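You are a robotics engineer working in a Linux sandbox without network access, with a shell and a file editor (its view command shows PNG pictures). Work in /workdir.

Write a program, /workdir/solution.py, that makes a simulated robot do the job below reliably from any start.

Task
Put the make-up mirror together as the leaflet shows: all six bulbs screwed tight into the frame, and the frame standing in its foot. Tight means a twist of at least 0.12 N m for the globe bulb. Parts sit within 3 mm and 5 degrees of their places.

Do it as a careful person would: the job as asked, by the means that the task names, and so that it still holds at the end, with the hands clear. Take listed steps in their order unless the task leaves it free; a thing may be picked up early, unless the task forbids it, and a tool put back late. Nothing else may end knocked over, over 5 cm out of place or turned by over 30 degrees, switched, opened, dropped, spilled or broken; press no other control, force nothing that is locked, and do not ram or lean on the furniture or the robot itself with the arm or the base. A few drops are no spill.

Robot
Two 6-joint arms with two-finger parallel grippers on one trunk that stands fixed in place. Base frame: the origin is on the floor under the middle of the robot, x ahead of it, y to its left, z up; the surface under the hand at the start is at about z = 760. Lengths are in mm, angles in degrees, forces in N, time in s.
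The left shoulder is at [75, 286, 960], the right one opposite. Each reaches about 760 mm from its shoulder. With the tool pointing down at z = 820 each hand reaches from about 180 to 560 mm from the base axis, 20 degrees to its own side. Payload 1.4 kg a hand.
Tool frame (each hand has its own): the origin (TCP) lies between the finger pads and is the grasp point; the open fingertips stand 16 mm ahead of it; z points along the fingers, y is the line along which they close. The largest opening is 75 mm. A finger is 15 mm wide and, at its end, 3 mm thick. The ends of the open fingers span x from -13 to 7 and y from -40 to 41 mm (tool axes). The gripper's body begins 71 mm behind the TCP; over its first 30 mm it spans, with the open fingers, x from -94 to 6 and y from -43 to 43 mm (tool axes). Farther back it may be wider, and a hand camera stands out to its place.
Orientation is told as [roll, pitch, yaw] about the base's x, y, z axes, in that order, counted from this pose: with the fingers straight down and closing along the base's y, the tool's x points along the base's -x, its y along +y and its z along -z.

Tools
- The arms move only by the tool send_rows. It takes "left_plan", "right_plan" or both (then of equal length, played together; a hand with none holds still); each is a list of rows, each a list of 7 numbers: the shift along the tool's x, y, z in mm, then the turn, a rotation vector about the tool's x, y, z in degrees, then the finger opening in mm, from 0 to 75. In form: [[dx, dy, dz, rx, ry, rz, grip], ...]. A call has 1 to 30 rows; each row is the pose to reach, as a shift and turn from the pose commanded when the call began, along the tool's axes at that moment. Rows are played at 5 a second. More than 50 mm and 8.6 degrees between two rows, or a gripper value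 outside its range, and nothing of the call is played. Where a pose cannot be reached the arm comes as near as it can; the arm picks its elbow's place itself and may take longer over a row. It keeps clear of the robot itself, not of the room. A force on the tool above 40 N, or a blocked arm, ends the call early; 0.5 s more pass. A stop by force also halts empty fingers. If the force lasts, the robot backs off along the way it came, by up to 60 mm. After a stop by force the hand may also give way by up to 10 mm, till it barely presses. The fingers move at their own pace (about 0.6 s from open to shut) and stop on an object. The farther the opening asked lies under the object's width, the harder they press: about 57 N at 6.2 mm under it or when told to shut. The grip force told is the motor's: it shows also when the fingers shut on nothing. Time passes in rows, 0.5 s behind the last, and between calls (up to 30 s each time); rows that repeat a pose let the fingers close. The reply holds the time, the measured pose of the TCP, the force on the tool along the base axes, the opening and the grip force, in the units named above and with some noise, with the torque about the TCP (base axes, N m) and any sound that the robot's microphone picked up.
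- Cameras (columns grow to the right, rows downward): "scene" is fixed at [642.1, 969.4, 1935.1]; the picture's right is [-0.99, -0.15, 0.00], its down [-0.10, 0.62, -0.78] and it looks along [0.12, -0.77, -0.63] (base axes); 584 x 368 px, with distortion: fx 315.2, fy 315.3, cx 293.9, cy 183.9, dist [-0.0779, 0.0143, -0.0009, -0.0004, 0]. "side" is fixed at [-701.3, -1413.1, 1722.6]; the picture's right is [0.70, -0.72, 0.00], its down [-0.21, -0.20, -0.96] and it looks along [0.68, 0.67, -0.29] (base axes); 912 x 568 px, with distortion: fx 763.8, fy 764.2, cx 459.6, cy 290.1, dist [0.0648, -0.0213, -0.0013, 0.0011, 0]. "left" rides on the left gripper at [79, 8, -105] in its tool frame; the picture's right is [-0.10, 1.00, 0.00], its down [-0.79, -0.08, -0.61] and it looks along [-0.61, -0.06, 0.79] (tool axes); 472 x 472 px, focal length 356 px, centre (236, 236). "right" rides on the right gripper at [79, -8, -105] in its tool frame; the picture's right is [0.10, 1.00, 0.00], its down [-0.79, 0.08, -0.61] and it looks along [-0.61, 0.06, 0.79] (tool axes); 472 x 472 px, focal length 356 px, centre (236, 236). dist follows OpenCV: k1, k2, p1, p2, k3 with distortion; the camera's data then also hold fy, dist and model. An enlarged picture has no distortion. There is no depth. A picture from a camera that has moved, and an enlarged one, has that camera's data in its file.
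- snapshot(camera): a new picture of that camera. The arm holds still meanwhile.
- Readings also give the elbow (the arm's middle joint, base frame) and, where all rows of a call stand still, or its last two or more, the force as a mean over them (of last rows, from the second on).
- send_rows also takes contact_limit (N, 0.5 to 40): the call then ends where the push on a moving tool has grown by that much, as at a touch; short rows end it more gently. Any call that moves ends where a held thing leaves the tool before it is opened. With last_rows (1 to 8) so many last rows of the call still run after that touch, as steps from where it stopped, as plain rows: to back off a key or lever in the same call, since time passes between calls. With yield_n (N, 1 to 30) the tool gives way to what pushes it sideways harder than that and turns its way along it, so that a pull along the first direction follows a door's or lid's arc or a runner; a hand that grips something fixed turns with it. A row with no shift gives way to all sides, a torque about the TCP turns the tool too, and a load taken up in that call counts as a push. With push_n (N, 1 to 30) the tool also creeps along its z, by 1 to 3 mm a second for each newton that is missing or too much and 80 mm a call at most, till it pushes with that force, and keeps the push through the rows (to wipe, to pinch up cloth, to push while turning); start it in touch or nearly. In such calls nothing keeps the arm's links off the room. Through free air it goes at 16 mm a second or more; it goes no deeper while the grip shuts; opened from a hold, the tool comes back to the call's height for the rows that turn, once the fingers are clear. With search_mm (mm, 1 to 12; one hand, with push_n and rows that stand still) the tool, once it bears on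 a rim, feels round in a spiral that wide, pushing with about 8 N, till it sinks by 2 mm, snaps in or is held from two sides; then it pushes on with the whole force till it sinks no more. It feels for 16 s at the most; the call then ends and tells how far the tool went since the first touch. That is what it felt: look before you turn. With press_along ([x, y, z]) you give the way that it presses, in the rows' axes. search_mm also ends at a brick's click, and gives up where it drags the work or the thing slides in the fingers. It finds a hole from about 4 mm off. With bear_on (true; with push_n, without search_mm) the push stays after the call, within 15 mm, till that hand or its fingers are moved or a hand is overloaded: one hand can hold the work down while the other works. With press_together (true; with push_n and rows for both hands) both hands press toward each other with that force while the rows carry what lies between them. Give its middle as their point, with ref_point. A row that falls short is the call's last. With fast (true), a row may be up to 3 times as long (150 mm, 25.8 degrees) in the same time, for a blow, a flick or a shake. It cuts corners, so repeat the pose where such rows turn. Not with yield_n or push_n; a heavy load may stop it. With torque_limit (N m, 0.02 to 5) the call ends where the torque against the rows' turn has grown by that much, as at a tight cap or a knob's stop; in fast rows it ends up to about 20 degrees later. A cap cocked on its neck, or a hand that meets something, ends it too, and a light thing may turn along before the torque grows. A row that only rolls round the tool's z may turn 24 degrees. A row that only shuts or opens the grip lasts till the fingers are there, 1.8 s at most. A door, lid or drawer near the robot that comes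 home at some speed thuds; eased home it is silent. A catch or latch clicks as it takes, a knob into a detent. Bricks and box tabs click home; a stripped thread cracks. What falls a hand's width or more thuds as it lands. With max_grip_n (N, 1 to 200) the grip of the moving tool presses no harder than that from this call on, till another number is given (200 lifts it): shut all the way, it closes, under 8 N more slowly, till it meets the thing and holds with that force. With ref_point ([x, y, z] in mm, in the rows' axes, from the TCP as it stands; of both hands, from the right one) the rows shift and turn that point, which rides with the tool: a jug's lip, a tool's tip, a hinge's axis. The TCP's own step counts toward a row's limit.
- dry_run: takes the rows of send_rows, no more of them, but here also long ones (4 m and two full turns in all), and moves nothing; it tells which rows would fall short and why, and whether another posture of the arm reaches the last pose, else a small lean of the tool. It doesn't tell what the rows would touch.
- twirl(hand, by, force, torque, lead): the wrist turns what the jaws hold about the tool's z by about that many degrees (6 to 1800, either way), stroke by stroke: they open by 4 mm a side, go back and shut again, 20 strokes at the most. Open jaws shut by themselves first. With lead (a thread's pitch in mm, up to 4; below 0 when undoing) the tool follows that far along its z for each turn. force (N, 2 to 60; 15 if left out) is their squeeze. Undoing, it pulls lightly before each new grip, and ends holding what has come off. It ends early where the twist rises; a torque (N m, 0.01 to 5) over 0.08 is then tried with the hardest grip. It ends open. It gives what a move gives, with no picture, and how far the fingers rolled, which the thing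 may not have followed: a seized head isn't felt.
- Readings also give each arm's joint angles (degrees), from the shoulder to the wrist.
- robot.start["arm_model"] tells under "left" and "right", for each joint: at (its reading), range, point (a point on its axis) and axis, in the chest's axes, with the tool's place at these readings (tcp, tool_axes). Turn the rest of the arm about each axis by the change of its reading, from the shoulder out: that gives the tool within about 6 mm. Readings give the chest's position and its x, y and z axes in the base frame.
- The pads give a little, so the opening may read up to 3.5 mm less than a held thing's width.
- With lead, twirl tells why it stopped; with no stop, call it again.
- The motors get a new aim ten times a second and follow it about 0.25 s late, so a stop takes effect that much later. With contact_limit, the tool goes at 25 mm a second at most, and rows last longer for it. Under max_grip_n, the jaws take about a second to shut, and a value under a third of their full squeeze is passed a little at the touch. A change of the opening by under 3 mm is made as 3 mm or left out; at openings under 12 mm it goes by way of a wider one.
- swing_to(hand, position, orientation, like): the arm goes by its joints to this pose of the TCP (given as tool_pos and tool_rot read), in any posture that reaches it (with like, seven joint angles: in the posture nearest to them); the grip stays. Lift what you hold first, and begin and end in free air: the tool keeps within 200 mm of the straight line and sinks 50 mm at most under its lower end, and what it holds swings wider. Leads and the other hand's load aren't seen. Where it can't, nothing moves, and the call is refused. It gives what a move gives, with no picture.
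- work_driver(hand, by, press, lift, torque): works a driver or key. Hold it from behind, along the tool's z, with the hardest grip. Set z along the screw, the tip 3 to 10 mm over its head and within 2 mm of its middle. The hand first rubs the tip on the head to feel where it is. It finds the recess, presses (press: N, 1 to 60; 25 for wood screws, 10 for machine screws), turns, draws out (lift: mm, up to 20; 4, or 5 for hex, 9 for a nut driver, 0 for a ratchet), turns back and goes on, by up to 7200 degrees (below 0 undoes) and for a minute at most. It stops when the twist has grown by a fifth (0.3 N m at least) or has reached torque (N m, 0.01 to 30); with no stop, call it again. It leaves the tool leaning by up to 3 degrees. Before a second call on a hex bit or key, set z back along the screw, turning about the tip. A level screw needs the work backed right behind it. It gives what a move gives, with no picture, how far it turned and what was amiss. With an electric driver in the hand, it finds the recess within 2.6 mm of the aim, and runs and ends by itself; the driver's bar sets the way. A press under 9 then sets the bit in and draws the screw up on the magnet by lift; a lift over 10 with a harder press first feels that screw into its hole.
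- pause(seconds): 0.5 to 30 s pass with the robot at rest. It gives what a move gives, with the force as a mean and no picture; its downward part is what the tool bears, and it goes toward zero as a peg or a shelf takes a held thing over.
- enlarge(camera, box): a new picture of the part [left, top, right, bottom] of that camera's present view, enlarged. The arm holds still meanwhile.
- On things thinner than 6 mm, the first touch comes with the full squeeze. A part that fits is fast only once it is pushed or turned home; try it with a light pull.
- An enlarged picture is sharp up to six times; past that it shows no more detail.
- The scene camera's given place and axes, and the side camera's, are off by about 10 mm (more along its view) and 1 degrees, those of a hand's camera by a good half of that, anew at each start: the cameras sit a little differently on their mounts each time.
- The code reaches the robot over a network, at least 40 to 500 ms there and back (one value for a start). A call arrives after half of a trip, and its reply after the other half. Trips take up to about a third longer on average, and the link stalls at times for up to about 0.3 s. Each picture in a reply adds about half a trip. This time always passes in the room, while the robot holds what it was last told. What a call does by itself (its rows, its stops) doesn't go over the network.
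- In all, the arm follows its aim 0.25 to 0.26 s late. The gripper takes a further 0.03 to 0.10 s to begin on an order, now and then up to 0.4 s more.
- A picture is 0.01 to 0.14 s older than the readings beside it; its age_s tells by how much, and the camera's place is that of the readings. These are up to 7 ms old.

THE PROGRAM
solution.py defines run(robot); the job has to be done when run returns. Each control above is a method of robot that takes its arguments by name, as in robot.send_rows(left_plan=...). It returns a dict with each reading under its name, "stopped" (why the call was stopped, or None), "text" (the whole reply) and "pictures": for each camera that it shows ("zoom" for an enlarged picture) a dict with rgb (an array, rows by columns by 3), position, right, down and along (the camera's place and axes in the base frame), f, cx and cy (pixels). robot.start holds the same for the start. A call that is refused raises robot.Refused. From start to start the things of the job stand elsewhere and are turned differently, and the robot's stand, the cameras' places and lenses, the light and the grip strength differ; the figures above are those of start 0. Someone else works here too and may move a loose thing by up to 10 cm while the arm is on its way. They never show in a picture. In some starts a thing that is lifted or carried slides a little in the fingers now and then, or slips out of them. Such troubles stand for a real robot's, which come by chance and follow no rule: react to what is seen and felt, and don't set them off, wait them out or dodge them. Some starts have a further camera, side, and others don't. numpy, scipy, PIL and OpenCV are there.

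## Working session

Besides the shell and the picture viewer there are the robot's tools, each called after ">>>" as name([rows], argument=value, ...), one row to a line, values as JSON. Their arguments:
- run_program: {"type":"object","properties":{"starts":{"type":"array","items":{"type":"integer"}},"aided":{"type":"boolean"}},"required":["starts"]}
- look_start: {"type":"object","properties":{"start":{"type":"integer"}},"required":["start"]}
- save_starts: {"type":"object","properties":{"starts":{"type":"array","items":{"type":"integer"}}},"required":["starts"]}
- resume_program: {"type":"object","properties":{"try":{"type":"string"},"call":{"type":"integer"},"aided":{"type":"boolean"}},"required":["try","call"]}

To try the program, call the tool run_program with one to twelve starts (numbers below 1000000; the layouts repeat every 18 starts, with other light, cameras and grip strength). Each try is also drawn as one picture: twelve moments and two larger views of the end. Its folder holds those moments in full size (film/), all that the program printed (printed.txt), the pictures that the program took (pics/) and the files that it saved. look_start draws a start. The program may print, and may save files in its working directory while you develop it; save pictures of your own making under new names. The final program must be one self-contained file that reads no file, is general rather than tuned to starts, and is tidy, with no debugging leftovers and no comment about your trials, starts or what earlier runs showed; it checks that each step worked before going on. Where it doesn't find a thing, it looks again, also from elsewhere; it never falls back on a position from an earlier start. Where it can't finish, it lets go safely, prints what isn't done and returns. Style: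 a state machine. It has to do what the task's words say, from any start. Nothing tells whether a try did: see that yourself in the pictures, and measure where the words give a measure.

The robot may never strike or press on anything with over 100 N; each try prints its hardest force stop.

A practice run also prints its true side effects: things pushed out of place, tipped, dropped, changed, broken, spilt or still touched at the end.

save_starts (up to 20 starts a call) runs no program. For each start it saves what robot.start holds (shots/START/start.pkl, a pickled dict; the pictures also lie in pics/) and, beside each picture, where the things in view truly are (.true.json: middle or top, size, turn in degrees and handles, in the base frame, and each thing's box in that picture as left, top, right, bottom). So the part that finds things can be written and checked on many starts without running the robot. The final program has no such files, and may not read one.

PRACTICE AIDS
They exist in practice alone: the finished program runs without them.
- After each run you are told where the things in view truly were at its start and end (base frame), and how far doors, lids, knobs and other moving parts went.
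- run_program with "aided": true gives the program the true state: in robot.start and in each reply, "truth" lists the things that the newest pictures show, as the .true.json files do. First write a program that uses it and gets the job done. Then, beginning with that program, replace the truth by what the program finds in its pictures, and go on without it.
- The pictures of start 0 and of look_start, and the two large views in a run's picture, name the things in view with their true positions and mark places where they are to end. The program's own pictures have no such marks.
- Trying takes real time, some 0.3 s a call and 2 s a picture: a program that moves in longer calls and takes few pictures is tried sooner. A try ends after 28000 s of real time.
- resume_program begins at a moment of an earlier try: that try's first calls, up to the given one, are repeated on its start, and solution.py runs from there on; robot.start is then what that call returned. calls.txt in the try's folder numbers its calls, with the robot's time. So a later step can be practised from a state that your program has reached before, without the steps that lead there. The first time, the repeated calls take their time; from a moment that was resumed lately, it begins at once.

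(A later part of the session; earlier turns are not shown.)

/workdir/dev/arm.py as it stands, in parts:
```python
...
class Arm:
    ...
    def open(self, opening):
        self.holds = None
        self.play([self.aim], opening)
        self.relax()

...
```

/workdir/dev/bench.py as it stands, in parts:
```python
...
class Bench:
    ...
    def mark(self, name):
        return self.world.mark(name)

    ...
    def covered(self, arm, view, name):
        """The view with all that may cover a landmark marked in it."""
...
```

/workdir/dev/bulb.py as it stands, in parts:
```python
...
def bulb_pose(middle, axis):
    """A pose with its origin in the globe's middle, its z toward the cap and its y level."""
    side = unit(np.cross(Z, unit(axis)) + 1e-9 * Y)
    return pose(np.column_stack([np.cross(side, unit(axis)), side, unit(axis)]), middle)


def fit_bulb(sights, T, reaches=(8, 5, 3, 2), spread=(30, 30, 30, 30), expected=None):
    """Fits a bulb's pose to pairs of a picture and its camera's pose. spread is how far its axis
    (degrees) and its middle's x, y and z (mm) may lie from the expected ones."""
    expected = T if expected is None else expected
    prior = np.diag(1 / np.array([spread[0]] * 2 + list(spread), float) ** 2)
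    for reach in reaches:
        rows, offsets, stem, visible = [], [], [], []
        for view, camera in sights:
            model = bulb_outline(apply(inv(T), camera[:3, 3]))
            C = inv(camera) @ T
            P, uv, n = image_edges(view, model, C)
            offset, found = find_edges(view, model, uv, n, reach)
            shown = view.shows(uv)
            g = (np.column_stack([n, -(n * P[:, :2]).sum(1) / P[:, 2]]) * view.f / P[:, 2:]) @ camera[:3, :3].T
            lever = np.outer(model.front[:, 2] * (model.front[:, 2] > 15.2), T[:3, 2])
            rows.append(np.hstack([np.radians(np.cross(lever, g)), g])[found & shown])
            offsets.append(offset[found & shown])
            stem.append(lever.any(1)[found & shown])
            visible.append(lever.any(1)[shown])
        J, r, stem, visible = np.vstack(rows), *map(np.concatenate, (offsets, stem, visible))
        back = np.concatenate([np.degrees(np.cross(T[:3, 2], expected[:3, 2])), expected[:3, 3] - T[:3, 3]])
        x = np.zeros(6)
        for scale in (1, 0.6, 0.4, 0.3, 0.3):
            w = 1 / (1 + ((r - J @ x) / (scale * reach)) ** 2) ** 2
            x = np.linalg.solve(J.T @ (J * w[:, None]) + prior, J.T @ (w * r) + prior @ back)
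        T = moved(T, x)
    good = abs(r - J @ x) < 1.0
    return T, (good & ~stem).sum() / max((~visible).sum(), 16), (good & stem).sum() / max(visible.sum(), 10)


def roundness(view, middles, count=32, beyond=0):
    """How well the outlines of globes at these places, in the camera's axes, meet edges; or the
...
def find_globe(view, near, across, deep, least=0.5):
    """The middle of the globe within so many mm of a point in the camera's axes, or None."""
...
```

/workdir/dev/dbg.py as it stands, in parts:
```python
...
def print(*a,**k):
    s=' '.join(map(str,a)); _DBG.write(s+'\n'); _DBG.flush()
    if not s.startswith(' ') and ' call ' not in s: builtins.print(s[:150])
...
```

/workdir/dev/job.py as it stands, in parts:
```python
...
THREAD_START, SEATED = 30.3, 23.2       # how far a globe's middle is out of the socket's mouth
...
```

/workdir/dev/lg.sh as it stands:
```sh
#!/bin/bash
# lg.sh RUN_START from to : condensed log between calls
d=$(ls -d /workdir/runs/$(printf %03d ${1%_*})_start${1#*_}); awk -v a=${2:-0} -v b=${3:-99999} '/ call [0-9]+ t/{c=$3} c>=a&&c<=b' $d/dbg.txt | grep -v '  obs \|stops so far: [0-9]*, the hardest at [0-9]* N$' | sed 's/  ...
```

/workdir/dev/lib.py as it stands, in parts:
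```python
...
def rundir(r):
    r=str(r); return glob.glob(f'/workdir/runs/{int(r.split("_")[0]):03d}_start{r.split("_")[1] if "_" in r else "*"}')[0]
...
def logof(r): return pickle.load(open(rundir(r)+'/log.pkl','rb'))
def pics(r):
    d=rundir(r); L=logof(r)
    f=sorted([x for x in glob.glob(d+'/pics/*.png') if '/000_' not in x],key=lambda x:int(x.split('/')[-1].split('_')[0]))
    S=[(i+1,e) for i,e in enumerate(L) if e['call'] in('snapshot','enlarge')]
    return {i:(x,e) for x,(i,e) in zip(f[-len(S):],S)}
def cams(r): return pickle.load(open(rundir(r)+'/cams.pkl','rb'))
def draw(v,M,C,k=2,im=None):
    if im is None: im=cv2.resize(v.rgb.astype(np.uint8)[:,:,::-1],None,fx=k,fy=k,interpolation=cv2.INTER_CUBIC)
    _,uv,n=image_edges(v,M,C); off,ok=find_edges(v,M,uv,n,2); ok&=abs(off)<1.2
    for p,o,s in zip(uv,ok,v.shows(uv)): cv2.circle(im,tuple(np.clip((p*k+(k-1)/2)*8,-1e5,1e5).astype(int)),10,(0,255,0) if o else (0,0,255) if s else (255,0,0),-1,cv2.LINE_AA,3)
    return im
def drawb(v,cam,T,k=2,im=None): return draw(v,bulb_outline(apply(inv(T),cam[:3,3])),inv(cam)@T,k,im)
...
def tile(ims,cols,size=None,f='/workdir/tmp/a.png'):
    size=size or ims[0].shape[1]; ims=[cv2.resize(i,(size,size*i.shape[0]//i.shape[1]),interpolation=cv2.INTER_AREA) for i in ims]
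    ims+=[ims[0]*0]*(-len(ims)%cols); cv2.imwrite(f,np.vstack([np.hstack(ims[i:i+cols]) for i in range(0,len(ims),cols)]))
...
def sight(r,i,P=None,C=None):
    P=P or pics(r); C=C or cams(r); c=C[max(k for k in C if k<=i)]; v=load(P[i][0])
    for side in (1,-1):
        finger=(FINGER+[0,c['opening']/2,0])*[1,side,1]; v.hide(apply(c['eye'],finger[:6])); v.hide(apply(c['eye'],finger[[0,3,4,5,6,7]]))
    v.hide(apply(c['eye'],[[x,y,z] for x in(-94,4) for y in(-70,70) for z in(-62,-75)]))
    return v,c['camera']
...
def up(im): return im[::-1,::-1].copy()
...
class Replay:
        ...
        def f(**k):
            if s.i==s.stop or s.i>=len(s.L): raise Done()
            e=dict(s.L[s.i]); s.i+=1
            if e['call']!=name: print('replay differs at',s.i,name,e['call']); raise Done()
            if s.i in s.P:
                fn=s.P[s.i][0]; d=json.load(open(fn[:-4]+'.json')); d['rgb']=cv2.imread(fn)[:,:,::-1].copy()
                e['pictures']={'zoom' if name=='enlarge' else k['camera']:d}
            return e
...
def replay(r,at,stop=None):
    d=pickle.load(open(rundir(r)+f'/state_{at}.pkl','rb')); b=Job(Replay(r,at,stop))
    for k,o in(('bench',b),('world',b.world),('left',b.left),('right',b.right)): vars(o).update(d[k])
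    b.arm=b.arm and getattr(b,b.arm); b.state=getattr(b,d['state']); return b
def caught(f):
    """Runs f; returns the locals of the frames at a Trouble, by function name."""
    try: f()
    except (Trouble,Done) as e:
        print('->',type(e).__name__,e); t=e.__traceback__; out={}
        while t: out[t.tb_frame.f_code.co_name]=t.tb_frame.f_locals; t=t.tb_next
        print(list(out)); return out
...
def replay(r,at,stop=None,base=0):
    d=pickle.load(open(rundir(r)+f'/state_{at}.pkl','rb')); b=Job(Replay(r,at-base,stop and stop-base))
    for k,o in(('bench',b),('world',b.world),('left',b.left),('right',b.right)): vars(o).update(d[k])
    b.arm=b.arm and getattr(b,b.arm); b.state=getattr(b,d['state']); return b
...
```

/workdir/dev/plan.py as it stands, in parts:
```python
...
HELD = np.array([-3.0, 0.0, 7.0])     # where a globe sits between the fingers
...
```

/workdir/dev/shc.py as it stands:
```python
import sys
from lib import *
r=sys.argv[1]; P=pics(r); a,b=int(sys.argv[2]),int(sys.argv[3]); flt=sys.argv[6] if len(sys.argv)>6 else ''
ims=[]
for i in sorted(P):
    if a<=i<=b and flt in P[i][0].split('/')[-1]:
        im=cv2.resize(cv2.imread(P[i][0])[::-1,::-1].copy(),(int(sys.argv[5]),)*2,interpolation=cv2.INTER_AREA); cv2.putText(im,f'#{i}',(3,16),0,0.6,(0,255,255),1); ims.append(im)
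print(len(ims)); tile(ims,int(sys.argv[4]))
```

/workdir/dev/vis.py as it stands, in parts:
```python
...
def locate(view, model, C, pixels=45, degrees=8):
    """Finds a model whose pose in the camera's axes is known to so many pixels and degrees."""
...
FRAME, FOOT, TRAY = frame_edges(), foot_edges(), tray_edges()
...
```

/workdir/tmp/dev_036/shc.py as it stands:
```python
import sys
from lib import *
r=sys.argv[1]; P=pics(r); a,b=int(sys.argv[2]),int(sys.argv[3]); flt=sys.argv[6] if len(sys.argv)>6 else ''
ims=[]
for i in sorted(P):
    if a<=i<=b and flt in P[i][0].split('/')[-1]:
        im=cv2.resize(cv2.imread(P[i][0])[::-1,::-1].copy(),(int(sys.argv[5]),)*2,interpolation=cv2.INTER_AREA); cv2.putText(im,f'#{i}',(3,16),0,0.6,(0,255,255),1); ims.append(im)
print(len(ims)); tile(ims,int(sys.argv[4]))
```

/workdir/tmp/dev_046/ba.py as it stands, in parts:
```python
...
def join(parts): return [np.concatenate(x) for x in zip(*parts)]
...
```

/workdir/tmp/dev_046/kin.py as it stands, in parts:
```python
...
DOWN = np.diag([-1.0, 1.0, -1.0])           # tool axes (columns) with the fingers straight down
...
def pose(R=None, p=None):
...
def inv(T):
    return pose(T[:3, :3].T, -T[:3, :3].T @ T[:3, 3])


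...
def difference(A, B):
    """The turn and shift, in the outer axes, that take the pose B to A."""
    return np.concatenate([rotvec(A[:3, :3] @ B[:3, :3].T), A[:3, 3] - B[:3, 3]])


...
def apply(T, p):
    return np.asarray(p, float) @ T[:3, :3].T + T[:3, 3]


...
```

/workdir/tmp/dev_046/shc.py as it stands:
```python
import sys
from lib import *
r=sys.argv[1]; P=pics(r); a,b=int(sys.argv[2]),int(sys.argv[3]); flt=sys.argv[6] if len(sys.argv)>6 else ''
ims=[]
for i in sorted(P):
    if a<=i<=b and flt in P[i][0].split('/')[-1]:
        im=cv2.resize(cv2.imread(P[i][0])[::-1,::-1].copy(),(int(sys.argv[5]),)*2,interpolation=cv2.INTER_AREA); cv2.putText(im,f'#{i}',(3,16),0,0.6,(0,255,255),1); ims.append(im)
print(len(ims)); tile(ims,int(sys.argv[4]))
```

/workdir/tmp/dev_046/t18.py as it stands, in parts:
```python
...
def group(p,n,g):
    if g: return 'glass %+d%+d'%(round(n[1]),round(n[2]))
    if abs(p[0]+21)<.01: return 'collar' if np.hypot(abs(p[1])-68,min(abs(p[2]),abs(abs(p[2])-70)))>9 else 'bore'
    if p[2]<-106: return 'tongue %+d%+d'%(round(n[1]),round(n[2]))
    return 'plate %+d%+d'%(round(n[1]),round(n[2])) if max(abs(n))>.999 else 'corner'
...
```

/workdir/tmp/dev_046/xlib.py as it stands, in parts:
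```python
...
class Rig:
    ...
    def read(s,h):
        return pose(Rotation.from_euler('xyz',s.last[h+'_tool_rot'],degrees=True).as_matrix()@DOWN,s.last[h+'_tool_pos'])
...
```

View /workdir/tmp/a.png

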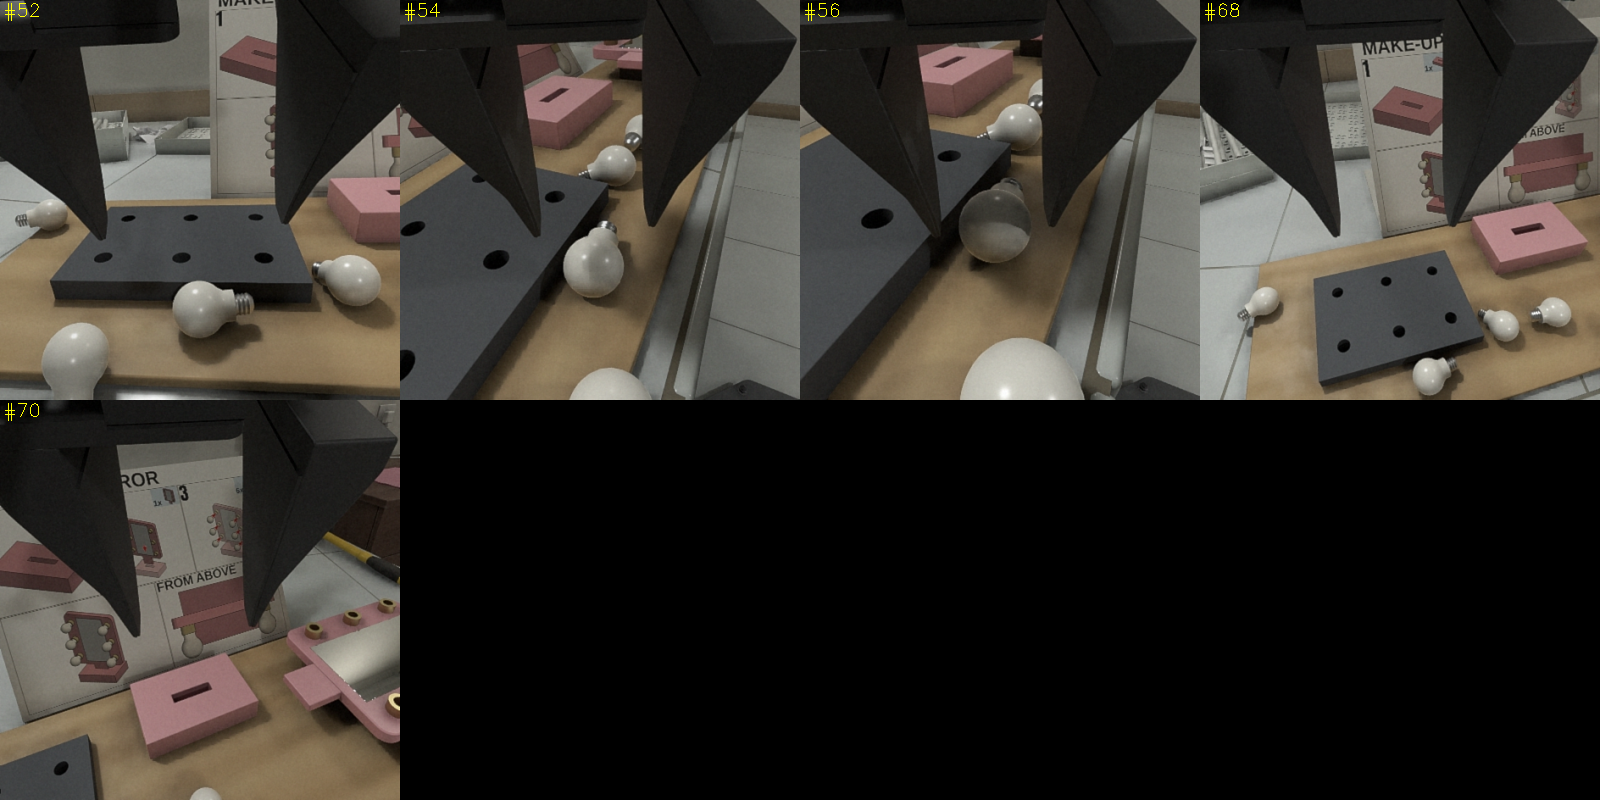

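```bash
cd /workdir/dev && cat > t41.py <<'E'
from lib import *
import re
out=[]
for r in ['46_20','46_23','46_24','46_25','46_36','46_37']+[f'50_{k}' for k in range(26,32)]:
    L=logof(r)
    for i,e in enumerate(L):
        if e['call']=='send_rows' and e['kw'].get('max_grip_n')==15.0:
            h='left' if 'left_plan' in e['kw'] else 'right'
            k=i-1
            while L[k]['call']=='send_rows': k-=1
            if len(L[k+1]['kw'][h+'_plan'])<9 and L[k]['call']=='snapshot' and abs(e[h+'_tool_pos'][2])<835:
                out.append((r,i+1,L[k][h+'_ft_force'][2],[x[h+'_ft_force'][2] for x in L[k+1:i+1]],e[h+'_opening']))
print(len(out)); f=np.array([o[3][0] for o in out]); print(np.percentile(f,[0,10,50,90,95,100]))
for o in out:
    if max(o[3])>6: print(o)
E
python3 t41.py
cat > t42.py <<'E'
from lib import *
j=replay('50_30',264); o=caught(j.state); l=o['confirm']; fit=l['fit']; print(fit and (fit.share,fit.count)); a=j.left; v=l['view']
cv=j.covered(a,v,'frame'); C=inv(a.camera)@j.mark('frame'); f=locate(cv,FRAME,C,30,0.5); print(f.share,f.count,difference(f.C,C))
ims=[up(draw(cv,FRAME,C)),up(draw(cv,FRAME,f.C))]
j=replay('50_28',687); o=caught(j.state); l=o['globe']; v=l['view']; print(l['expected'],o['screw']['stroke'],o['screw']['grip'],np.array(o['screw']['twists']))
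ims.append(up(drawb(v,pose(),bulb_pose(l['expected'],l['expected']))))
for a,d in((9,8),(12,12)):
    m=find_globe(v,l['expected'],a,d,0); print(m,roundness(v,m[None]))
tile(ims,3,600)
E
python3 t42.py
```

```text
127
[-0.6   0.8   1.7   2.64  2.97 12.9 ]
('46_23', 62, 1.3, [6.0, 7.7, 9.9, 6.3], 33.4)
('50_26', 60, 0.9, [12.9, 17.0, 22.4, 2.0], 39.4)
('50_28', 62, 0.9, [2.8, 5.1, 4.2, 7.4], 32.4)
('50_31', 117, 2.4, [3.7, 6.1, 6.2, 5.7], 32.6)
-> Trouble the frame is not where it was
['caught', 'start_bulb', 'roll_shift', 'confirm']
None
0.3780487804878049 31 [-0.02 -0.05 -0.18 -0.07  3.91 -1.72]
-> Trouble the bulb is not where it should be
['caught', 'screw', 'globe']
[  3.16  -6.97 144.82] 20 18.0 [0.18 0.18 0.12 0.15 0.1  0.17 0.14 0.15 0.19 0.17 0.28 0.1  0.25 0.23 0.33 0.28 0.18 0.3  0.25 0.2 ]
[  8.95  -7.33 146.8 ] [0.36]
[  9.21 -16.66 140.42] [0.83]
```

View /workdir/tmp/a.png

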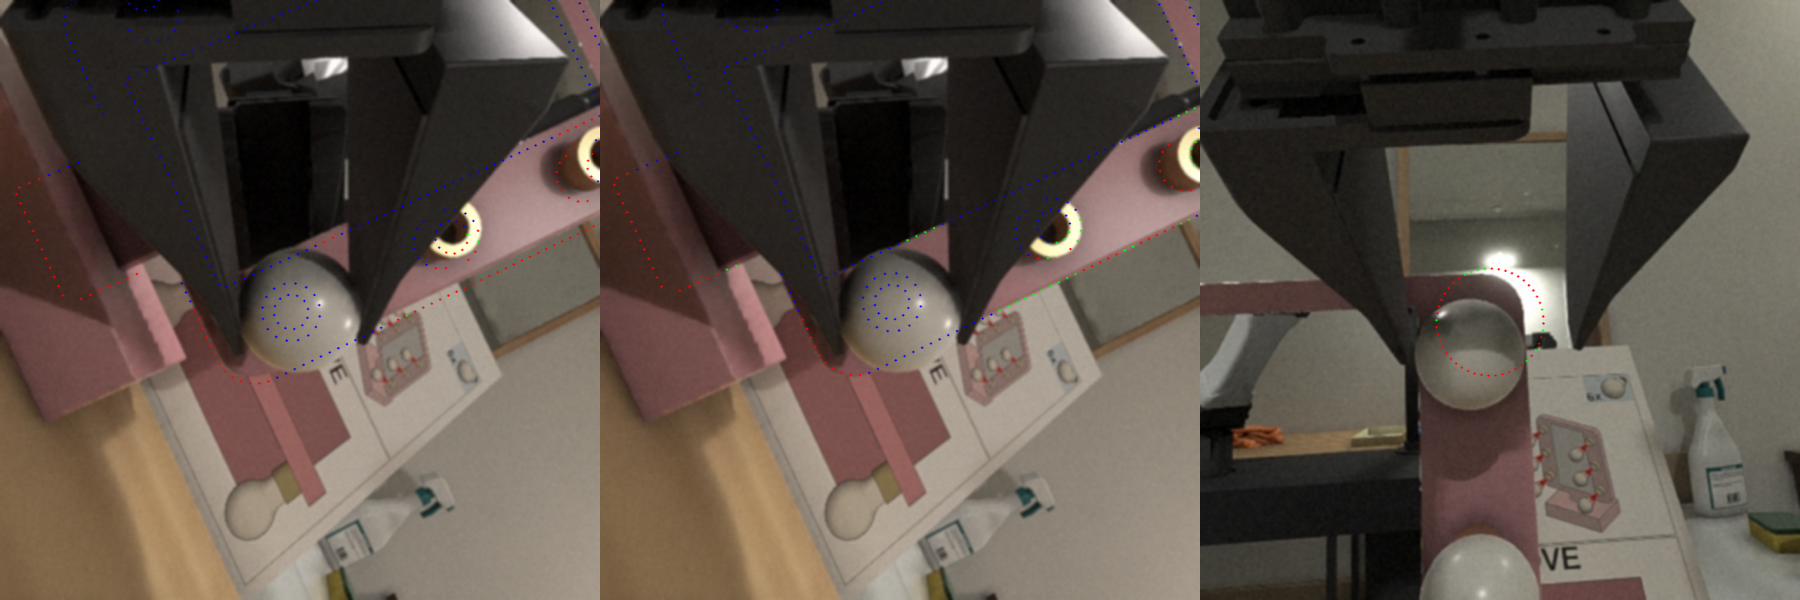

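```bash
cd /workdir/dev && cat > t43.py <<'E'
from lib import *
import re
free=[];rows=[]
for r in ['46_23','46_25','46_36','46_37']+[f'50_{k}' for k in range(26,32)]:
    L=logof(r); T=open(rundir(r)+'/dbg.txt').read()
    S=[(m.group(1),int(m.group(2))) for m in re.finditer(r'^(\w+) call (\d+)',T,re.M)]
    dep={int(m.group(1)):float(m.group(2)) for m in re.finditer(r'#(\d+) depth (\S+)',T)}
    for (n,a),(_,b) in zip(S,S[1:]):
        if n!='screw': continue
        st=[];out=99
        for i in range(a,b-1):
            out=dep.get(i,out); e=L[i]
            if e['call']=='send_rows' and 'max_grip_n' in e['kw']:
                f=L[i+1]; st.append((e['kw']['max_grip_n'],-f['left_moment'][0],out,f['left_grasp_force'],f['left_opening']))
        st=np.array(st)
        if len(st)<8: continue
        m=np.median(st[:7,1]); free+=list(st[:8,1]-m)
        k=st[:,2]<SEATED; print(r,a,'%.2f'%m,' '.join('%.0f:%.2f'%(g,t-m) for g,t,o,*_ in st[k][:12]),'| %.1f %.1f'%tuple(st[-1,3:]))
print(np.percentile(free,[0,5,25,75,95,99,100]))
E
python3 t43.py
```

```text
46_23 280 0.18 8:0.16 11:0.15 14:0.02 16:0.21 18:0.22 | 15.9 32.3
46_23 482 0.15 14:0.28 | 11.6 32.5
46_23 799 0.14 8:0.09 11:0.10 14:0.07 16:0.22 18:0.20 | 16.4 32.1
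46_23 998 0.17 8:0.18 11:0.21 14:0.22 | 12.7 32.9
46_23 1176 0.14 8:0.13 11:0.19 14:0.27 | 14.7 32.5
46_23 1351 0.14 8:0.15 11:0.21 14:0.29 | 14.4 32.5
46_25 294 0.16 8:0.18 11:0.17 14:0.32 | 12.5 32.5
46_25 671 0.18 8:0.16 11:0.17 14:0.25 | 13.2 32.5
46_25 834 0.19  | 18.6 32.5
46_25 1235 0.42 8:-0.14 18:0.11 | 18.0 32.4
46_25 1407 0.14 8:0.08 11:0.12 14:0.11 16:0.21 18:0.36 | 15.6 32.1
46_25 1665 0.13 8:0.26 | 10.5 32.6
46_25 1810 0.12 8:0.11 11:0.08 14:0.23 | 11.1 32.2
46_36 270 0.18 8:0.09 11:0.19 14:0.19 | 10.6 32.5
46_36 486 0.19 8:0.04 11:0.16 14:0.23 | 10.6 32.6
46_36 656 0.14 8:0.22 11:0.30 | 10.8 32.6
46_36 1044 0.16 8:0.16 11:0.15 14:0.27 | 11.5 32.6
46_36 1217 0.15 8:0.15 11:0.16 14:0.13 16:0.24 | 11.9 32.5
46_36 1429 0.12 8:0.23 | 7.3 32.9
46_37 330 0.18 8:0.12 11:0.18 14:0.21 | 12.8 32.6
46_37 487 0.15 8:0.26 | 10.6 32.0
46_37 627 0.17 8:0.08 11:0.24 | 10.9 32.6
46_37 781 0.11 8:0.15 11:0.29 | 10.8 32.6
46_37 1046 0.12 8:0.14 11:0.20 14:0.27 | 11.7 32.6
46_37 1255 0.13 8:0.14 11:0.15 14:0.09 16:0.28 | 14.8 32.3
50_26 379 0.17 11:0.11 14:0.18 16:0.14 | 9.7 32.0
50_26 553 0.19 8:-0.01 11:0.19 14:0.04 16:0.24 | 12.3 32.0
50_26 739 0.16 8:0.24 | 9.0 32.8
50_26 911 0.18 8:0.18 11:0.23 | 11.0 33.1
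50_26 1068 0.13 8:0.22 11:0.29 | 11.0 32.8
50_26 1228 0.15 8:0.08 11:0.21 14:0.24 | 11.0 32.8
50_27 269 0.15 8:0.19 11:0.25 | 9.6 32.0
50_27 432 0.17 8:0.10 11:0.17 14:0.22 | 13.8 32.4
50_27 605 0.16 8:0.27 | 10.5 32.4
50_27 745 0.15 8:0.17 11:0.10 14:-0.04 16:0.01 18:0.14 18:0.12 18:0.10 18:0.18 18:0.21 | 15.3 32.0
50_27 982 0.10 8:0.16 11:0.15 14:0.24 | 14.5 32.8
50_27 1193 0.14 8:0.08 11:0.25 | 11.7 32.4
50_28 299 0.15 8:0.15 11:0.18 14:0.19 | 11.2 32.6
50_28 465 0.15 8:0.15 11:0.14 14:-0.05 16:0.15 18:0.09 18:0.15 18:0.25 | 17.5 32.3
50_28 687 0.15 8:0.02 11:0.13 14:-0.05 16:0.10 18:0.08 18:0.18 18:0.13 18:0.03 18:0.15 18:0.10 18:0.05 | 14.8 30.6
50_28 1235 0.16 8:0.00 11:0.12 14:0.08 16:0.09 18:0.27 | 18.7 32.8
50_28 1432 0.14 8:0.06 11:0.02 14:0.08 16:0.12 18:0.08 18:0.12 18:0.12 18:0.12 18:0.14 18:0.09 18:0.10 18:0.12 | 15.8 31.9
50_28 1759 0.14 8:0.11 11:0.15 14:0.14 16:0.26 | 16.3 32.8
50_29 293 0.21 8:-0.04 11:-0.09 14:0.03 16:-0.04 18:0.15 18:0.15 18:0.20 | 14.0 32.0
50_29 506 0.17 8:-0.02 11:0.14 14:0.09 16:0.11 18:0.27 | 15.4 32.3
50_29 744 0.20 8:0.09 11:0.19 14:0.14 | 12.5 32.6
50_29 912 0.11 8:0.18 11:0.19 14:0.03 16:0.22 18:0.32 | 16.5 32.6
50_29 1143 0.08 8:0.14 11:0.28 | 11.0 32.6
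50_29 1315 0.12 8:0.18 11:0.22 14:0.20 | 14.5 32.6
50_30 403 0.19 8:0.12 11:0.06 14:0.29 | 12.5 32.6
50_30 607 0.20 8:0.19 11:0.16 14:0.26 | 12.8 32.6
50_30 772 0.18 8:0.09 11:0.24 | 9.5 32.6
50_30 933 0.16 8:0.11 11:0.04 14:0.25 | 11.2 32.6
50_30 1103 0.12 8:0.11 11:0.04 14:0.36 | 14.3 32.6
50_30 1271 0.15 8:0.18 11:0.24 | 9.6 32.6
50_31 375 0.19 8:0.00 11:0.13 14:0.19 | 13.3 32.5
50_31 540 0.17 8:0.18 11:0.18 14:0.20 | 13.4 32.3
50_31 709 0.17 8:0.15 11:0.13 14:0.29 | 14.3 32.5
50_31 906 0.16 8:0.15 11:0.18 14:0.12 16:0.20 18:0.24 | 17.8 32.5
50_31 1106 0.11 8:0.15 11:0.17 14:0.18 | 12.7 32.6
50_31 1282 0.13 8:0.25 | 10.1 32.8
[-0.21 -0.07 -0.02  0.01  0.05  0.08  0.09]
```

```bash
cd /workdir/dev && cat > t44.py <<'E'
from lib import *
r,a,b=sys.argv[1],int(sys.argv[2]),int(sys.argv[3]); L=logof(r); C=cams(r); P=pics(r)
def T(e): return pose(Rotation.from_euler('xyz', e['left_tool_rot'], degrees=True).as_matrix() @ DOWN,e['left_tool_pos'])
for i in range(a,b):
    e=L[i]
    if e['call']=='send_rows' and 'max_grip_n' in e['kw']:
        f=L[i+1]; g=L[i+2]; cmd=f['kw']['left_plan'][-1]
        ks=[k for k in C if k<=i and C[k]['hand']=='left'][-1]; ke=[k for k in C if k>i and C[k]['hand']=='left'][0]; H=[]
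        for k in(ks,ke):
            v,_=sight(r,k,P,C); m=find_globe(v,apply(C[k]['eye'],HELD),14,10,0); H.append(apply(inv(C[k]['eye']),m))
        print(i,e['kw']['max_grip_n'],'open %.1f %.1f'%(e['left_opening'],f['left_opening']),'gf %.0f'%f['left_grasp_force'],'M',np.array(f['left_moment']),'F',np.array(f['left_ft_force']),'spring',difference(T(g),T(f)),'globe',H[0],H[1])
E
python3 t44.py 50_28 1500 1640 | cut -c1-220; echo; python3 t44.py 50_28 760 860| cut -c1-220; echo; python3 t44.py 50_30 1340 1385| cut -c1-220
```

```text
1509 6.0 open 32.2 32.2 gf 7 M [-0.13 -0.06 -0.01] F [-5.4  3.7  1.1] spring [-0.09 -0.07  0.11  0.6   1.2   0.6 ] globe [-3.48  1.51  8.75] [ 0.26 -0.01  4.41]
1520 6.0 open 32.5 32.5 gf 7 M [-0.13 -0.08 -0.03] F [-4.2  4.6 -0.5] spring [-0.04  0.02  0.21  0.7   1.4   0.4 ] globe [-2.02  1.25  7.64] [-0.32  0.14  5.46]
1531 8.5 open 32.6 32.3 gf 6 M [-0.2  -0.11 -0.03] F [-4.3  3.6 -0.2] spring [-0.13 -0.05  0.23  0.7   1.2   0.3 ] globe [-2.4   0.81  7.76] [0.4  2.45 5.41]
1542 11.0 open 32.4 32.3 gf 6 M [-0.16  0.03 -0.07] F [-1.3  1.6  1.3] spring [ 0.4   0.03 -0.19 -0.1   0.2   0.  ] globe [-2.79  0.77  8.02] [1.1  1.8  4.15]
1553 13.5 open 32.5 32.2 gf 10 M [-0.22 -0.05 -0.03] F [-4.1  2.4  1. ] spring [ 0.65  0.24 -0.23 -0.4   1.   -0.4 ] globe [-4.21  0.8   8.27] [1.46 3.33 3.19]
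1564 16.0 open 32.4 32.2 gf 10 M [-0.26 -0.06 -0.05] F [-5.1  4.3  0.3] spring [ 0.87  0.48 -0.25 -0.8   1.4  -1.  ] globe [-2.93  2.03  8.15] [-0.13  3.46  4.71]
1575 18.0 open 32.3 31.9 gf 16 M [-0.22 -0.04 -0.01] F [-3.3  3.4  1. ] spring [ 1.65  1.21  0.15 -2.4   3.6  -6.5 ] globe [-3.7  -0.27  9.56] [0.84 1.75 3.69]
1586 18.0 open 32.3 31.9 gf 16 M [-0.26 -0.04 -0.06] F [-5.1  4.4  0.9] spring [ 0.64  0.14 -0.23  0.    0.8   0.  ] globe [-3.88  1.13  8.37] [7.46 3.03 4.73]
1597 18.0 open 32.4 31.9 gf 16 M [-0.26 -0.01 -0.04] F [-4.5  3.2  1.2] spring [ 1.09  0.47 -0.   -1.1   2.8  -1.6 ] globe [-3.66  0.49  9.3 ] [5.23 1.87 6.09]
1608 18.0 open 32.3 31.8 gf 16 M [-0.26 -0.08 -0.01] F [-5.4  4.6  0.6] spring [ 0.91  0.46 -0.26 -0.8   1.   -1.  ] globe [-1.84  1.18  8.99] [3.9  2.33 7.43]
1619 18.0 open 32.4 31.9 gf 15 M [-0.28 -0.08 -0.01] F [-5.2  4.1  0.4] spring [ 1.13  0.68 -0.18 -1.4   1.5  -3.4 ] globe [-3.85  1.    8.23] [2.83 3.04 4.65]
1630 18.0 open 32.4 31.9 gf 16 M [-0.23 -0.01 -0.04] F [-3.4  3.   0.7] spring [ 0.73  0.32 -0.23 -0.5   1.2  -0.9 ] globe [-2.94  1.87  8.19] [4.89 2.95 6.57]

764 6.0 open 32.8 32.3 gf 6 M [-0.15 -0.05 -0.01] F [-6.2  7.  -2.2] spring [-0.08 -0.11  0.22  0.9   0.8   0.6 ] globe [-4.4   2.77  6.86] [-0.34  1.54  3.97]
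775 6.0 open 32.6 32.6 gf 6 M [-0.19 -0.03 -0.06] F [-5.9  8.3 -2.1] spring [-0.09 -0.    0.12  0.3   0.4   0.3 ] globe [-3.02  2.07  7.92] [-2.22  1.15  6.97]
785 8.5 open 32.9 31.9 gf 10 M [-0.17  0.02  0.03] F [-1.7  3.4  1.1] spring [ 1.09  0.19  0.14 -0.1   2.6  -1.4 ] globe [-3.18  3.25  7.37] [-0.78  4.37  6.06]
796 11.0 open 32.5 32.6 gf 8 M [-0.28 -0.06 -0.04] F [-6.1  7.6 -2.4] spring [ 0.81 -0.12 -0.08  0.2   1.8  -0.2 ] globe [-2.21  1.97  7.42] [0.89 6.48 6.03]
806 13.5 open 32.0 32.0 gf 11 M [-0.1   0.11 -0.04] F [ 1.5 -3.   3.5] spring [  2.07   1.89   0.09  -4.1    4.2  -13.  ] globe [-3.79  3.07  7.32] [-3.98  3.28  4.8 ]
817 16.0 open 32.2 32.0 gf 11 M [-0.25  0.03 -0.07] F [-3.2  3.  -0.1] spring [ 1.12  0.54 -0.27 -1.2   2.4  -2.  ] globe [-2.87  1.22  8.74] [1.91 5.58 7.22]
828 18.0 open 32.0 29.4 gf 16 M [-0.23  0.01 -0.08] F [-6.2  6.1  0. ] spring [ 1.14  1.03  0.02 -1.9   3.4  -3.8 ] globe [-3.65  5.98  6.25] [ 6.13  4.32 11.3 ]
839 18.0 open 32.0 31.4 gf 16 M [-0.33 -0.02 -0.1 ] F [-7.2  7.8 -1.4] spring [ 1.16  0.01  0.04 -0.6   2.1  -0.3 ] globe [-1.66  1.15  4.27] [ 7.82  6.14 10.06]
850 18.0 open 32.2 30.8 gf 15 M [-0.28 -0.01 -0.06] F [-4.7  5.9 -1.6] spring [ 0.58  0.45 -0.04 -1.1   0.9  -1.7 ] globe [-2.98 10.87  3.77] [5.02 6.72 8.71]

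1348 6.0 open 33.0 33.0 gf 6 M [-0.16 -0.03  0.01] F [-2.1  5.  -1.1] spring [-0.05  0.02  0.11  0.7   1.2   0.1 ] globe [-3.57 -0.7   8.14] [-1.82 -0.06  5.  ]
1359 6.0 open 33.0 33.0 gf 4 M [-0.14 -0.08  0.  ] F [-1.   3.9 -1.6] spring [ 0.13  0.05 -0.03  0.    0.    0.1 ] globe [-3.27 -0.53  7.94] [0.34 0.04 2.82]
1370 8.5 open 32.3 32.6 gf 8 M [-0.33 -0.06 -0.06] F [-2.5  3.9 -2.2] spring [ 2.46  0.15  0.21 -0.8   5.1  -1.2 ] globe [-5.37  0.28  7.74] [1.11 0.71 6.79]
1381 11.0 open 32.0 32.6 gf 10 M [-0.39 -0.01 -0.09] F [-2.8  4.  -1.6] spring [ 1.12  0.51 -0.23 -1.5   2.2  -1.3 ] globe [-4.69  0.72  8.1 ] [ 2.7  -1.82  5.14]
```

```bash
cd /workdir/dev && ./lg.sh 50_28 1003 1229 130; python3 shc.py 50_28 1026 1056 5 380 zoom
```

```text
fetch call 1003 t 1758.2 cpu 162
  #1007 left again (-32,231,32 -10/-12) (-32,232,32 -10/-10)
  #1017 picked [-3.49 -0.1   6.88] meant [-3. -0.  7.] open 32.2 z [ 0.78 -0.14 -0.61] axis [-0.47 -0.    0.88]
  #1019 watch 0 [ 65.7  -14.75] 378 (-70, 15)
start_bulb call 1020 t 1791.4 cpu 165
  #1024 shift [ 2.68 -0.79  1.02]
  #1028 bulb [-48.97  -1.08   0.92] tip [-3.16  0.45] slant 24.5 side -0.4
  #1033 bulb [-38.56   2.04   0.09] tip [2.17 0.18] slant 24.5 side -0.4
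  #1038 bulb [-38.56  -0.78   0.47] tip [-0.47  0.52] slant 24.5 side -0.4
  #1038 lined up, error [-0.67 -2.28  0.22]
  #1042 bulb [-34.45  -4.3   -9.96] tip [-4.07 -9.91] slant 24.5 side -0.4
  #1046 bulb [-31.1    0.04   0.98] tip [ 0.13 -0.36] slant 24.4 side -1.1
  #1050 bulb [-30.64  -0.04   1.33] tip [ 0.08 -0.31] slant 24.4 side -1.6
  #1054 bulb [-30.13   1.2    0.93] tip [ 0.62 -0.06] slant 22.5 side -2.1
try_bulb call 1055 t 1836.2 cpu 170
  #1058 stays False [39.97 -1.85 -4.45] frame came -1.9
  #1061 stays False [49.65 -2.87 -5.64] frame came -2.1
start_bulb call 1062 t 1842.4 cpu 171
  #1066 shift [-0.04 -3.15  0.8 ]
  #1070 bulb [-49.15  -0.5    0.16] tip [-0.56  0.35] slant 22.5 side -2.1
  #1076 bulb [-39.95  -0.47  -0.82] tip [-0.37 -0.71] slant 22.5 side -2.1
  #1076 lined up, error [0.2  0.38 0.12]
  #1080 bulb [-33.55  -3.2  -10.63] tip [ -3.77 -10.21] slant 22.5 side -2.1
  #1084 bulb [-30.89   1.06   3.45] tip [0.83 0.81] slant 19.3 side -0.2
  #1088 bulb [-31.6    0.36   2.84] tip [1.65 2.43] slant 19.3 side -0.2
  #1092 bulb [-30.43  -0.12   1.46] tip [0.48 0.09] slant 18.0 side -0.0
try_bulb call 1092 t 1881.3 cpu 176
  #1095 stays False [38.07  1.11  1.04] frame came -6.3
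  #1098 stays False [51.68  1.18  8.51] frame came -6.5
start_bulb call 1099 t 1888.7 cpu 177
  #1103 shift [-0.88 -3.39  0.41]
  #1107 bulb [-47.8   -0.59   0.1 ] tip [-1.    0.33] slant 18.0 side -0.0
  #1113 bulb [-38.75  -0.4    0.63] tip [-0.56  0.61] slant 18.0 side -0.0
  #1113 lined up, error [-0.28 -0.35 -0.27]
  #1117 bulb [-34.36  -3.24  -9.75] tip [ -3.99 -10.05] slant 18.0 side -0.0
  #1121 bulb [-33.92  -1.06  -1.51] tip [-2.06 -2.34] slant 18.0 side -0.0
  #1125 bulb [-31.15   1.35   1.27] tip [ 0.3 -0. ] slant 16.9 side -0.1
  #1129 bulb [-30.94   1.55   1.42] tip [0.43 0.17] slant 15.2 side 0.1
try_bulb call 1129 t 1930.2 cpu 181
  #1132 stays False [33.03 -0.34 -1.42] frame came 0.4
  #1135 stays False [47.13  1.44  6.49] frame came 0.3
try_bulb: the thread does not catch
recover call 1136 t 1937.8 cpu 182
  #1154 left again (-35,230,33 -10/-16) (-35,229,33 -7/-15)
  #1154 put (-35,230,33 -10/-16) tilt 58
survey call 1154 t 1972.3 cpu 186
  #1161 standing [-0.36 -2.04 -1.3  -7.36  2.39  1.39]
  #1183 scan (-34,295,32 -36/-14) (35,231,33 -19/-15) (-35,228,31 -7/-16)
fetch call 1183 t 2029.5 cpu 194
  #1187 left again (-35,228,31 -7/-16) (-34,228,32 -7/-15)
  #1196 picked [0.23 0.04 5.17] meant [-3. -0.  7.] open 31.9 z [ 0.73 -0.08 -0.68] axis [-0.47 -0.    0.88]
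  #1198 watch 0 [ 65.63 -13.94] 381 (-70, 15)
start_bulb call 1199 t 2060.2 cpu 197
  #1203 shift [ 1.98 -0.79  1.08]
  #1207 bulb [-50.93  -0.31  -4.67] tip [-3.1  -5.09] slant 23.7 side -1.5
  #1214 bulb [-38.18   1.31   1.53] tip [1.34 1.57] slant 23.7 side -1.5
  #1219 bulb [-38.68   0.91  -0.02] tip [ 0.79 -0.17] slant 23.7 side -1.5
  #1219 lined up, error [-1.41 -2.32  0.35]
  #1223 bulb [-32.02  -2.    -2.06] tip [-2.   -1.46] slant 23.7 side -1.5
  #1227 bulb [-30.23  -1.55  -0.37] tip [-0.47 -0.33] slant 25.6 side -1.8
try_bulb call 1228 t 2094.7 cpu 200
  #1231 stays True [30.14 -0.27  0.35] frame came 1.0
7
```

View /workdir/tmp/a.png

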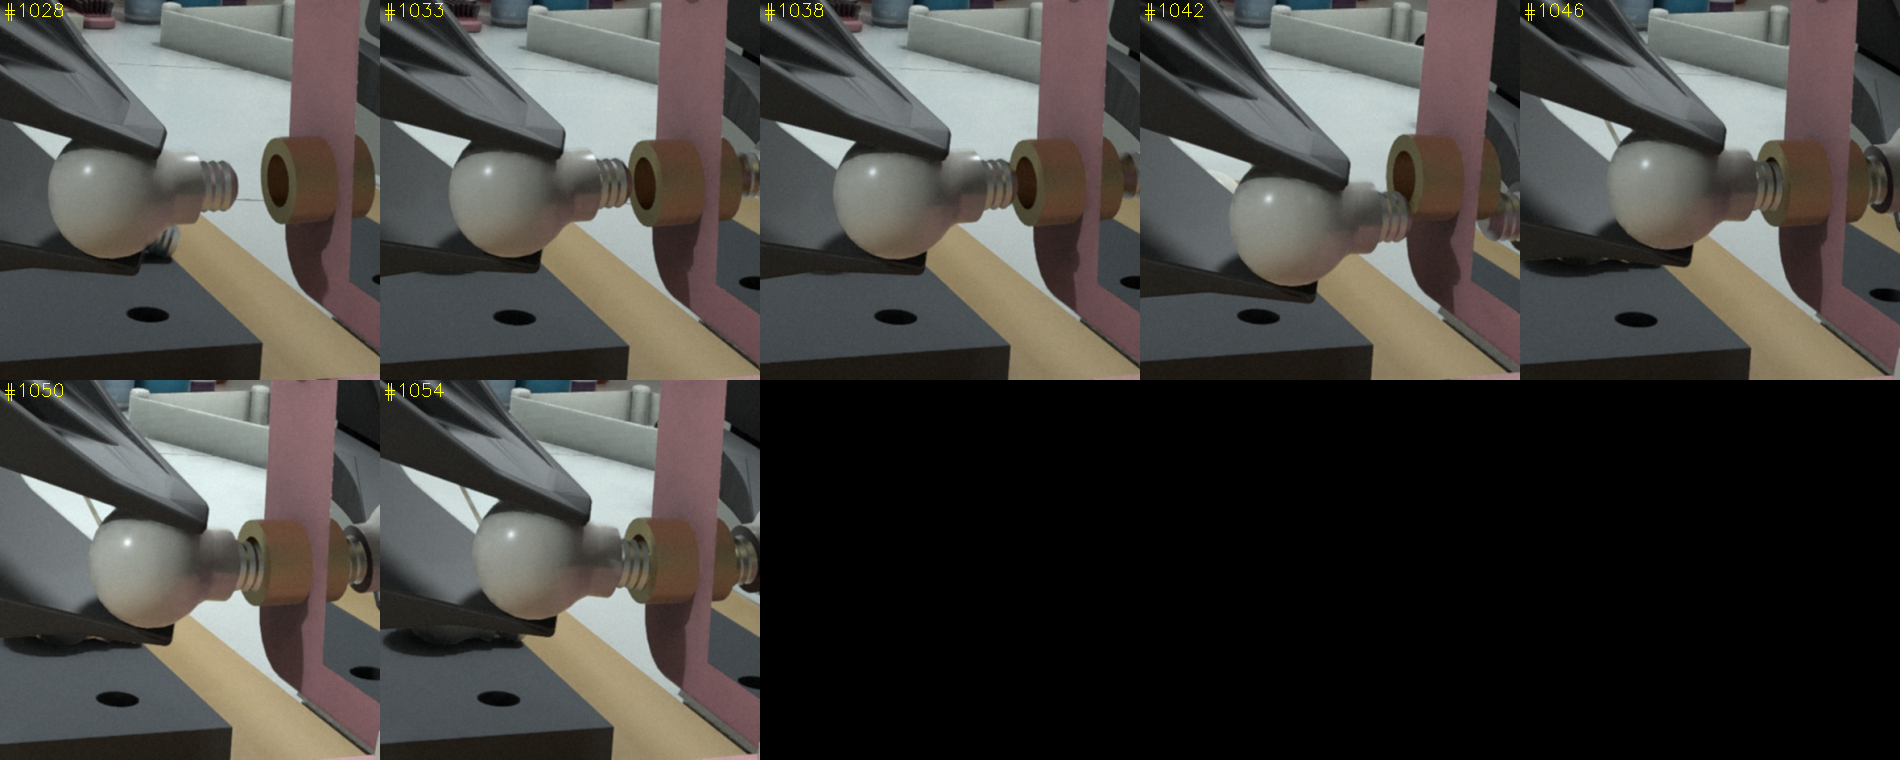

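```bash
cd /workdir/dev && cat > t45.py <<'E'
from lib import *
r,a,b=sys.argv[1],int(sys.argv[2]),int(sys.argv[3]); L=logof(r); h=sys.argv[4] if len(sys.argv)>4 else 'left'
for i in range(a,b):
    e=L[i-1]
    if e['call'] in('send_rows','swing_to'):
        p=e['kw'].get(h+'_plan',[[0]*7]); print(i,e['call'][:4],len(p),np.array(p[-1]),'pos',e[h+'_tool_pos'],e[h+'_tool_rot'],'F',e[h+'_ft_force'],e[h+'_joint angles'])
E
python3 t45.py 50_28 1024 1056; python3 t45.py 50_28 1210 1228; python3 shc.py 50_28 1034 1044 4 450 left
```

```text
1025 send 4 [ 0.46  0.02 -4.61  0.45  0.13 -0.49  0.  ] pos [549.9, 46.2, 854.5] [-82.0, -17.9, 61.9] F [1.3, -1.4, 2.8] [21.9, 49.1, 0.0, 122.2, -73.7, 86.3, 71.4]
1029 send 6 [-4.05 -2.85 11.37 -0.06 -3.95  0.11  0.  ] pos [558.4, 47.8, 852.5] [-82.5, -18.3, 65.6] F [-2.1, 2.4, 3.4] [22.8, 50.3, 0.0, 120.9, -74.1, 90.7, 71.6]
1030 send 5 [-0.64 -1.97  1.09  0.06 -0.1   0.13  0.  ] pos [559.4, 47.2, 853.8] [-82.8, -18.3, 65.7] F [-3.1, 1.6, 0.5] [22.8, 50.3, 0.0, 120.7, -74.1, 90.7, 71.6]
1034 send 4 [ 1.27 -2.75  0.58 -0.13 -0.06  0.17  0.  ] pos [560.0, 45.7, 855.1] [-83.0, -18.4, 65.7] F [-2.2, 2.0, 1.3] [23.0, 50.2, 0.0, 120.5, -74.1, 90.9, 71.6]
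1035 send 5 [ 0.76  0.35 -0.88 -0.36  0.01  0.03  0.  ] pos [559.4, 44.5, 854.2] [-82.8, -18.4, 66.0] F [-2.1, 0.9, -0.6] [23.3, 50.2, 0.0, 120.5, -73.8, 91.5, 71.6]
1039 send 12 [-10.09  -5.09  13.22  -1.91   0.84  -1.12   0.  ] pos [569.8, 44.0, 848.5] [-79.0, -17.4, 64.6] F [-2.6, 0.2, -2.9] [22.6, 49.7, 0.0, 117.3, -66.5, 90.5, 72.4]
1043 send 21 [-3.64 -4.68 -4.93 -0.36  0.18  0.09  0.  ] pos [569.7, 47.7, 857.2] [-78.4, -17.3, 64.3] F [0.9, 1.0, -3.3] [22.1, 47.4, 0.0, 118.0, -64.4, 89.9, 72.4]
1047 send 24 [ 0.55 -0.78  0.5  -0.62 -0.14 -0.3   0.  ] pos [569.7, 46.9, 857.6] [-77.7, -17.1, 64.3] F [1.4, -0.5, -3.1] [22.2, 46.9, 0.0, 117.9, -63.1, 90.2, 72.5]
1051 send 24 [-0.02 -0.32 -0.06 -0.41 -0.02 -0.18  0.  ] pos [570.4, 48.4, 858.9] [-77.7, -17.0, 64.6] F [1.1, -0.2, -1.4] [22.1, 46.7, 0.0, 117.9, -62.8, 90.4, 72.7]
1055 send 17 [  1.31   2.2   -0.12 -34.77  -3.57  78.71   0.  ] pos [569.4, 45.1, 863.7] [33.0, -61.2, -27.9] F [-4.0, 3.9, 0.4] [37.3, 44.0, 0.0, 93.8, -15.3, 131.1, 6.0]
1210 send 5 [ 0.15  3.35 -0.06 -0.41  0.23  0.13  0.  ] pos [567.2, 57.2, 856.8] [-81.9, -17.9, 63.8] F [-2.0, 1.0, -0.9] [20.4, 49.5, 0.0, 119.5, -71.2, 86.7, 71.5]
1211 send 5 [ 0.85  1.75 -0.04 -0.23  0.16  0.12  0.  ] pos [567.0, 56.7, 856.8] [-81.9, -17.9, 63.8] F [-1.4, 0.3, -0.2] [20.4, 49.5, 0.0, 119.5, -71.2, 86.8, 71.5]
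1215 send 4 [ 3.37  3.06 -0.15 -0.42  0.24  0.16  0.  ] pos [566.6, 55.8, 856.3] [-81.8, -17.9, 63.7] F [-0.4, 2.0, -0.4] [20.5, 49.5, 0.0, 119.5, -71.2, 86.8, 71.5]
1216 send 5 [ 0.92  1.83 -0.16 -0.23  0.05  0.1   0.  ] pos [565.9, 55.8, 855.0] [-81.5, -18.2, 63.5] F [-1.8, 1.8, 1.5] [20.6, 49.5, 0.0, 119.5, -70.8, 86.8, 71.2]
1220 send 12 [-11.    -9.47  12.66  -1.46   0.66  -1.22   0.  ] pos [578.6, 55.2, 856.8] [-79.5, -17.2, 62.6] F [-3.6, 1.4, -1.0] [19.8, 49.0, 0.0, 116.1, -65.0, 85.6, 71.8]
1224 send 17 [ 0.76  2.05 -2.16 -0.29  0.23  0.04  0.  ] pos [578.7, 55.4, 857.0] [-79.2, -17.1, 62.3] F [-1.1, 0.5, -1.6] [19.7, 48.8, 0.0, 116.0, -64.4, 85.4, 71.8]
3
```

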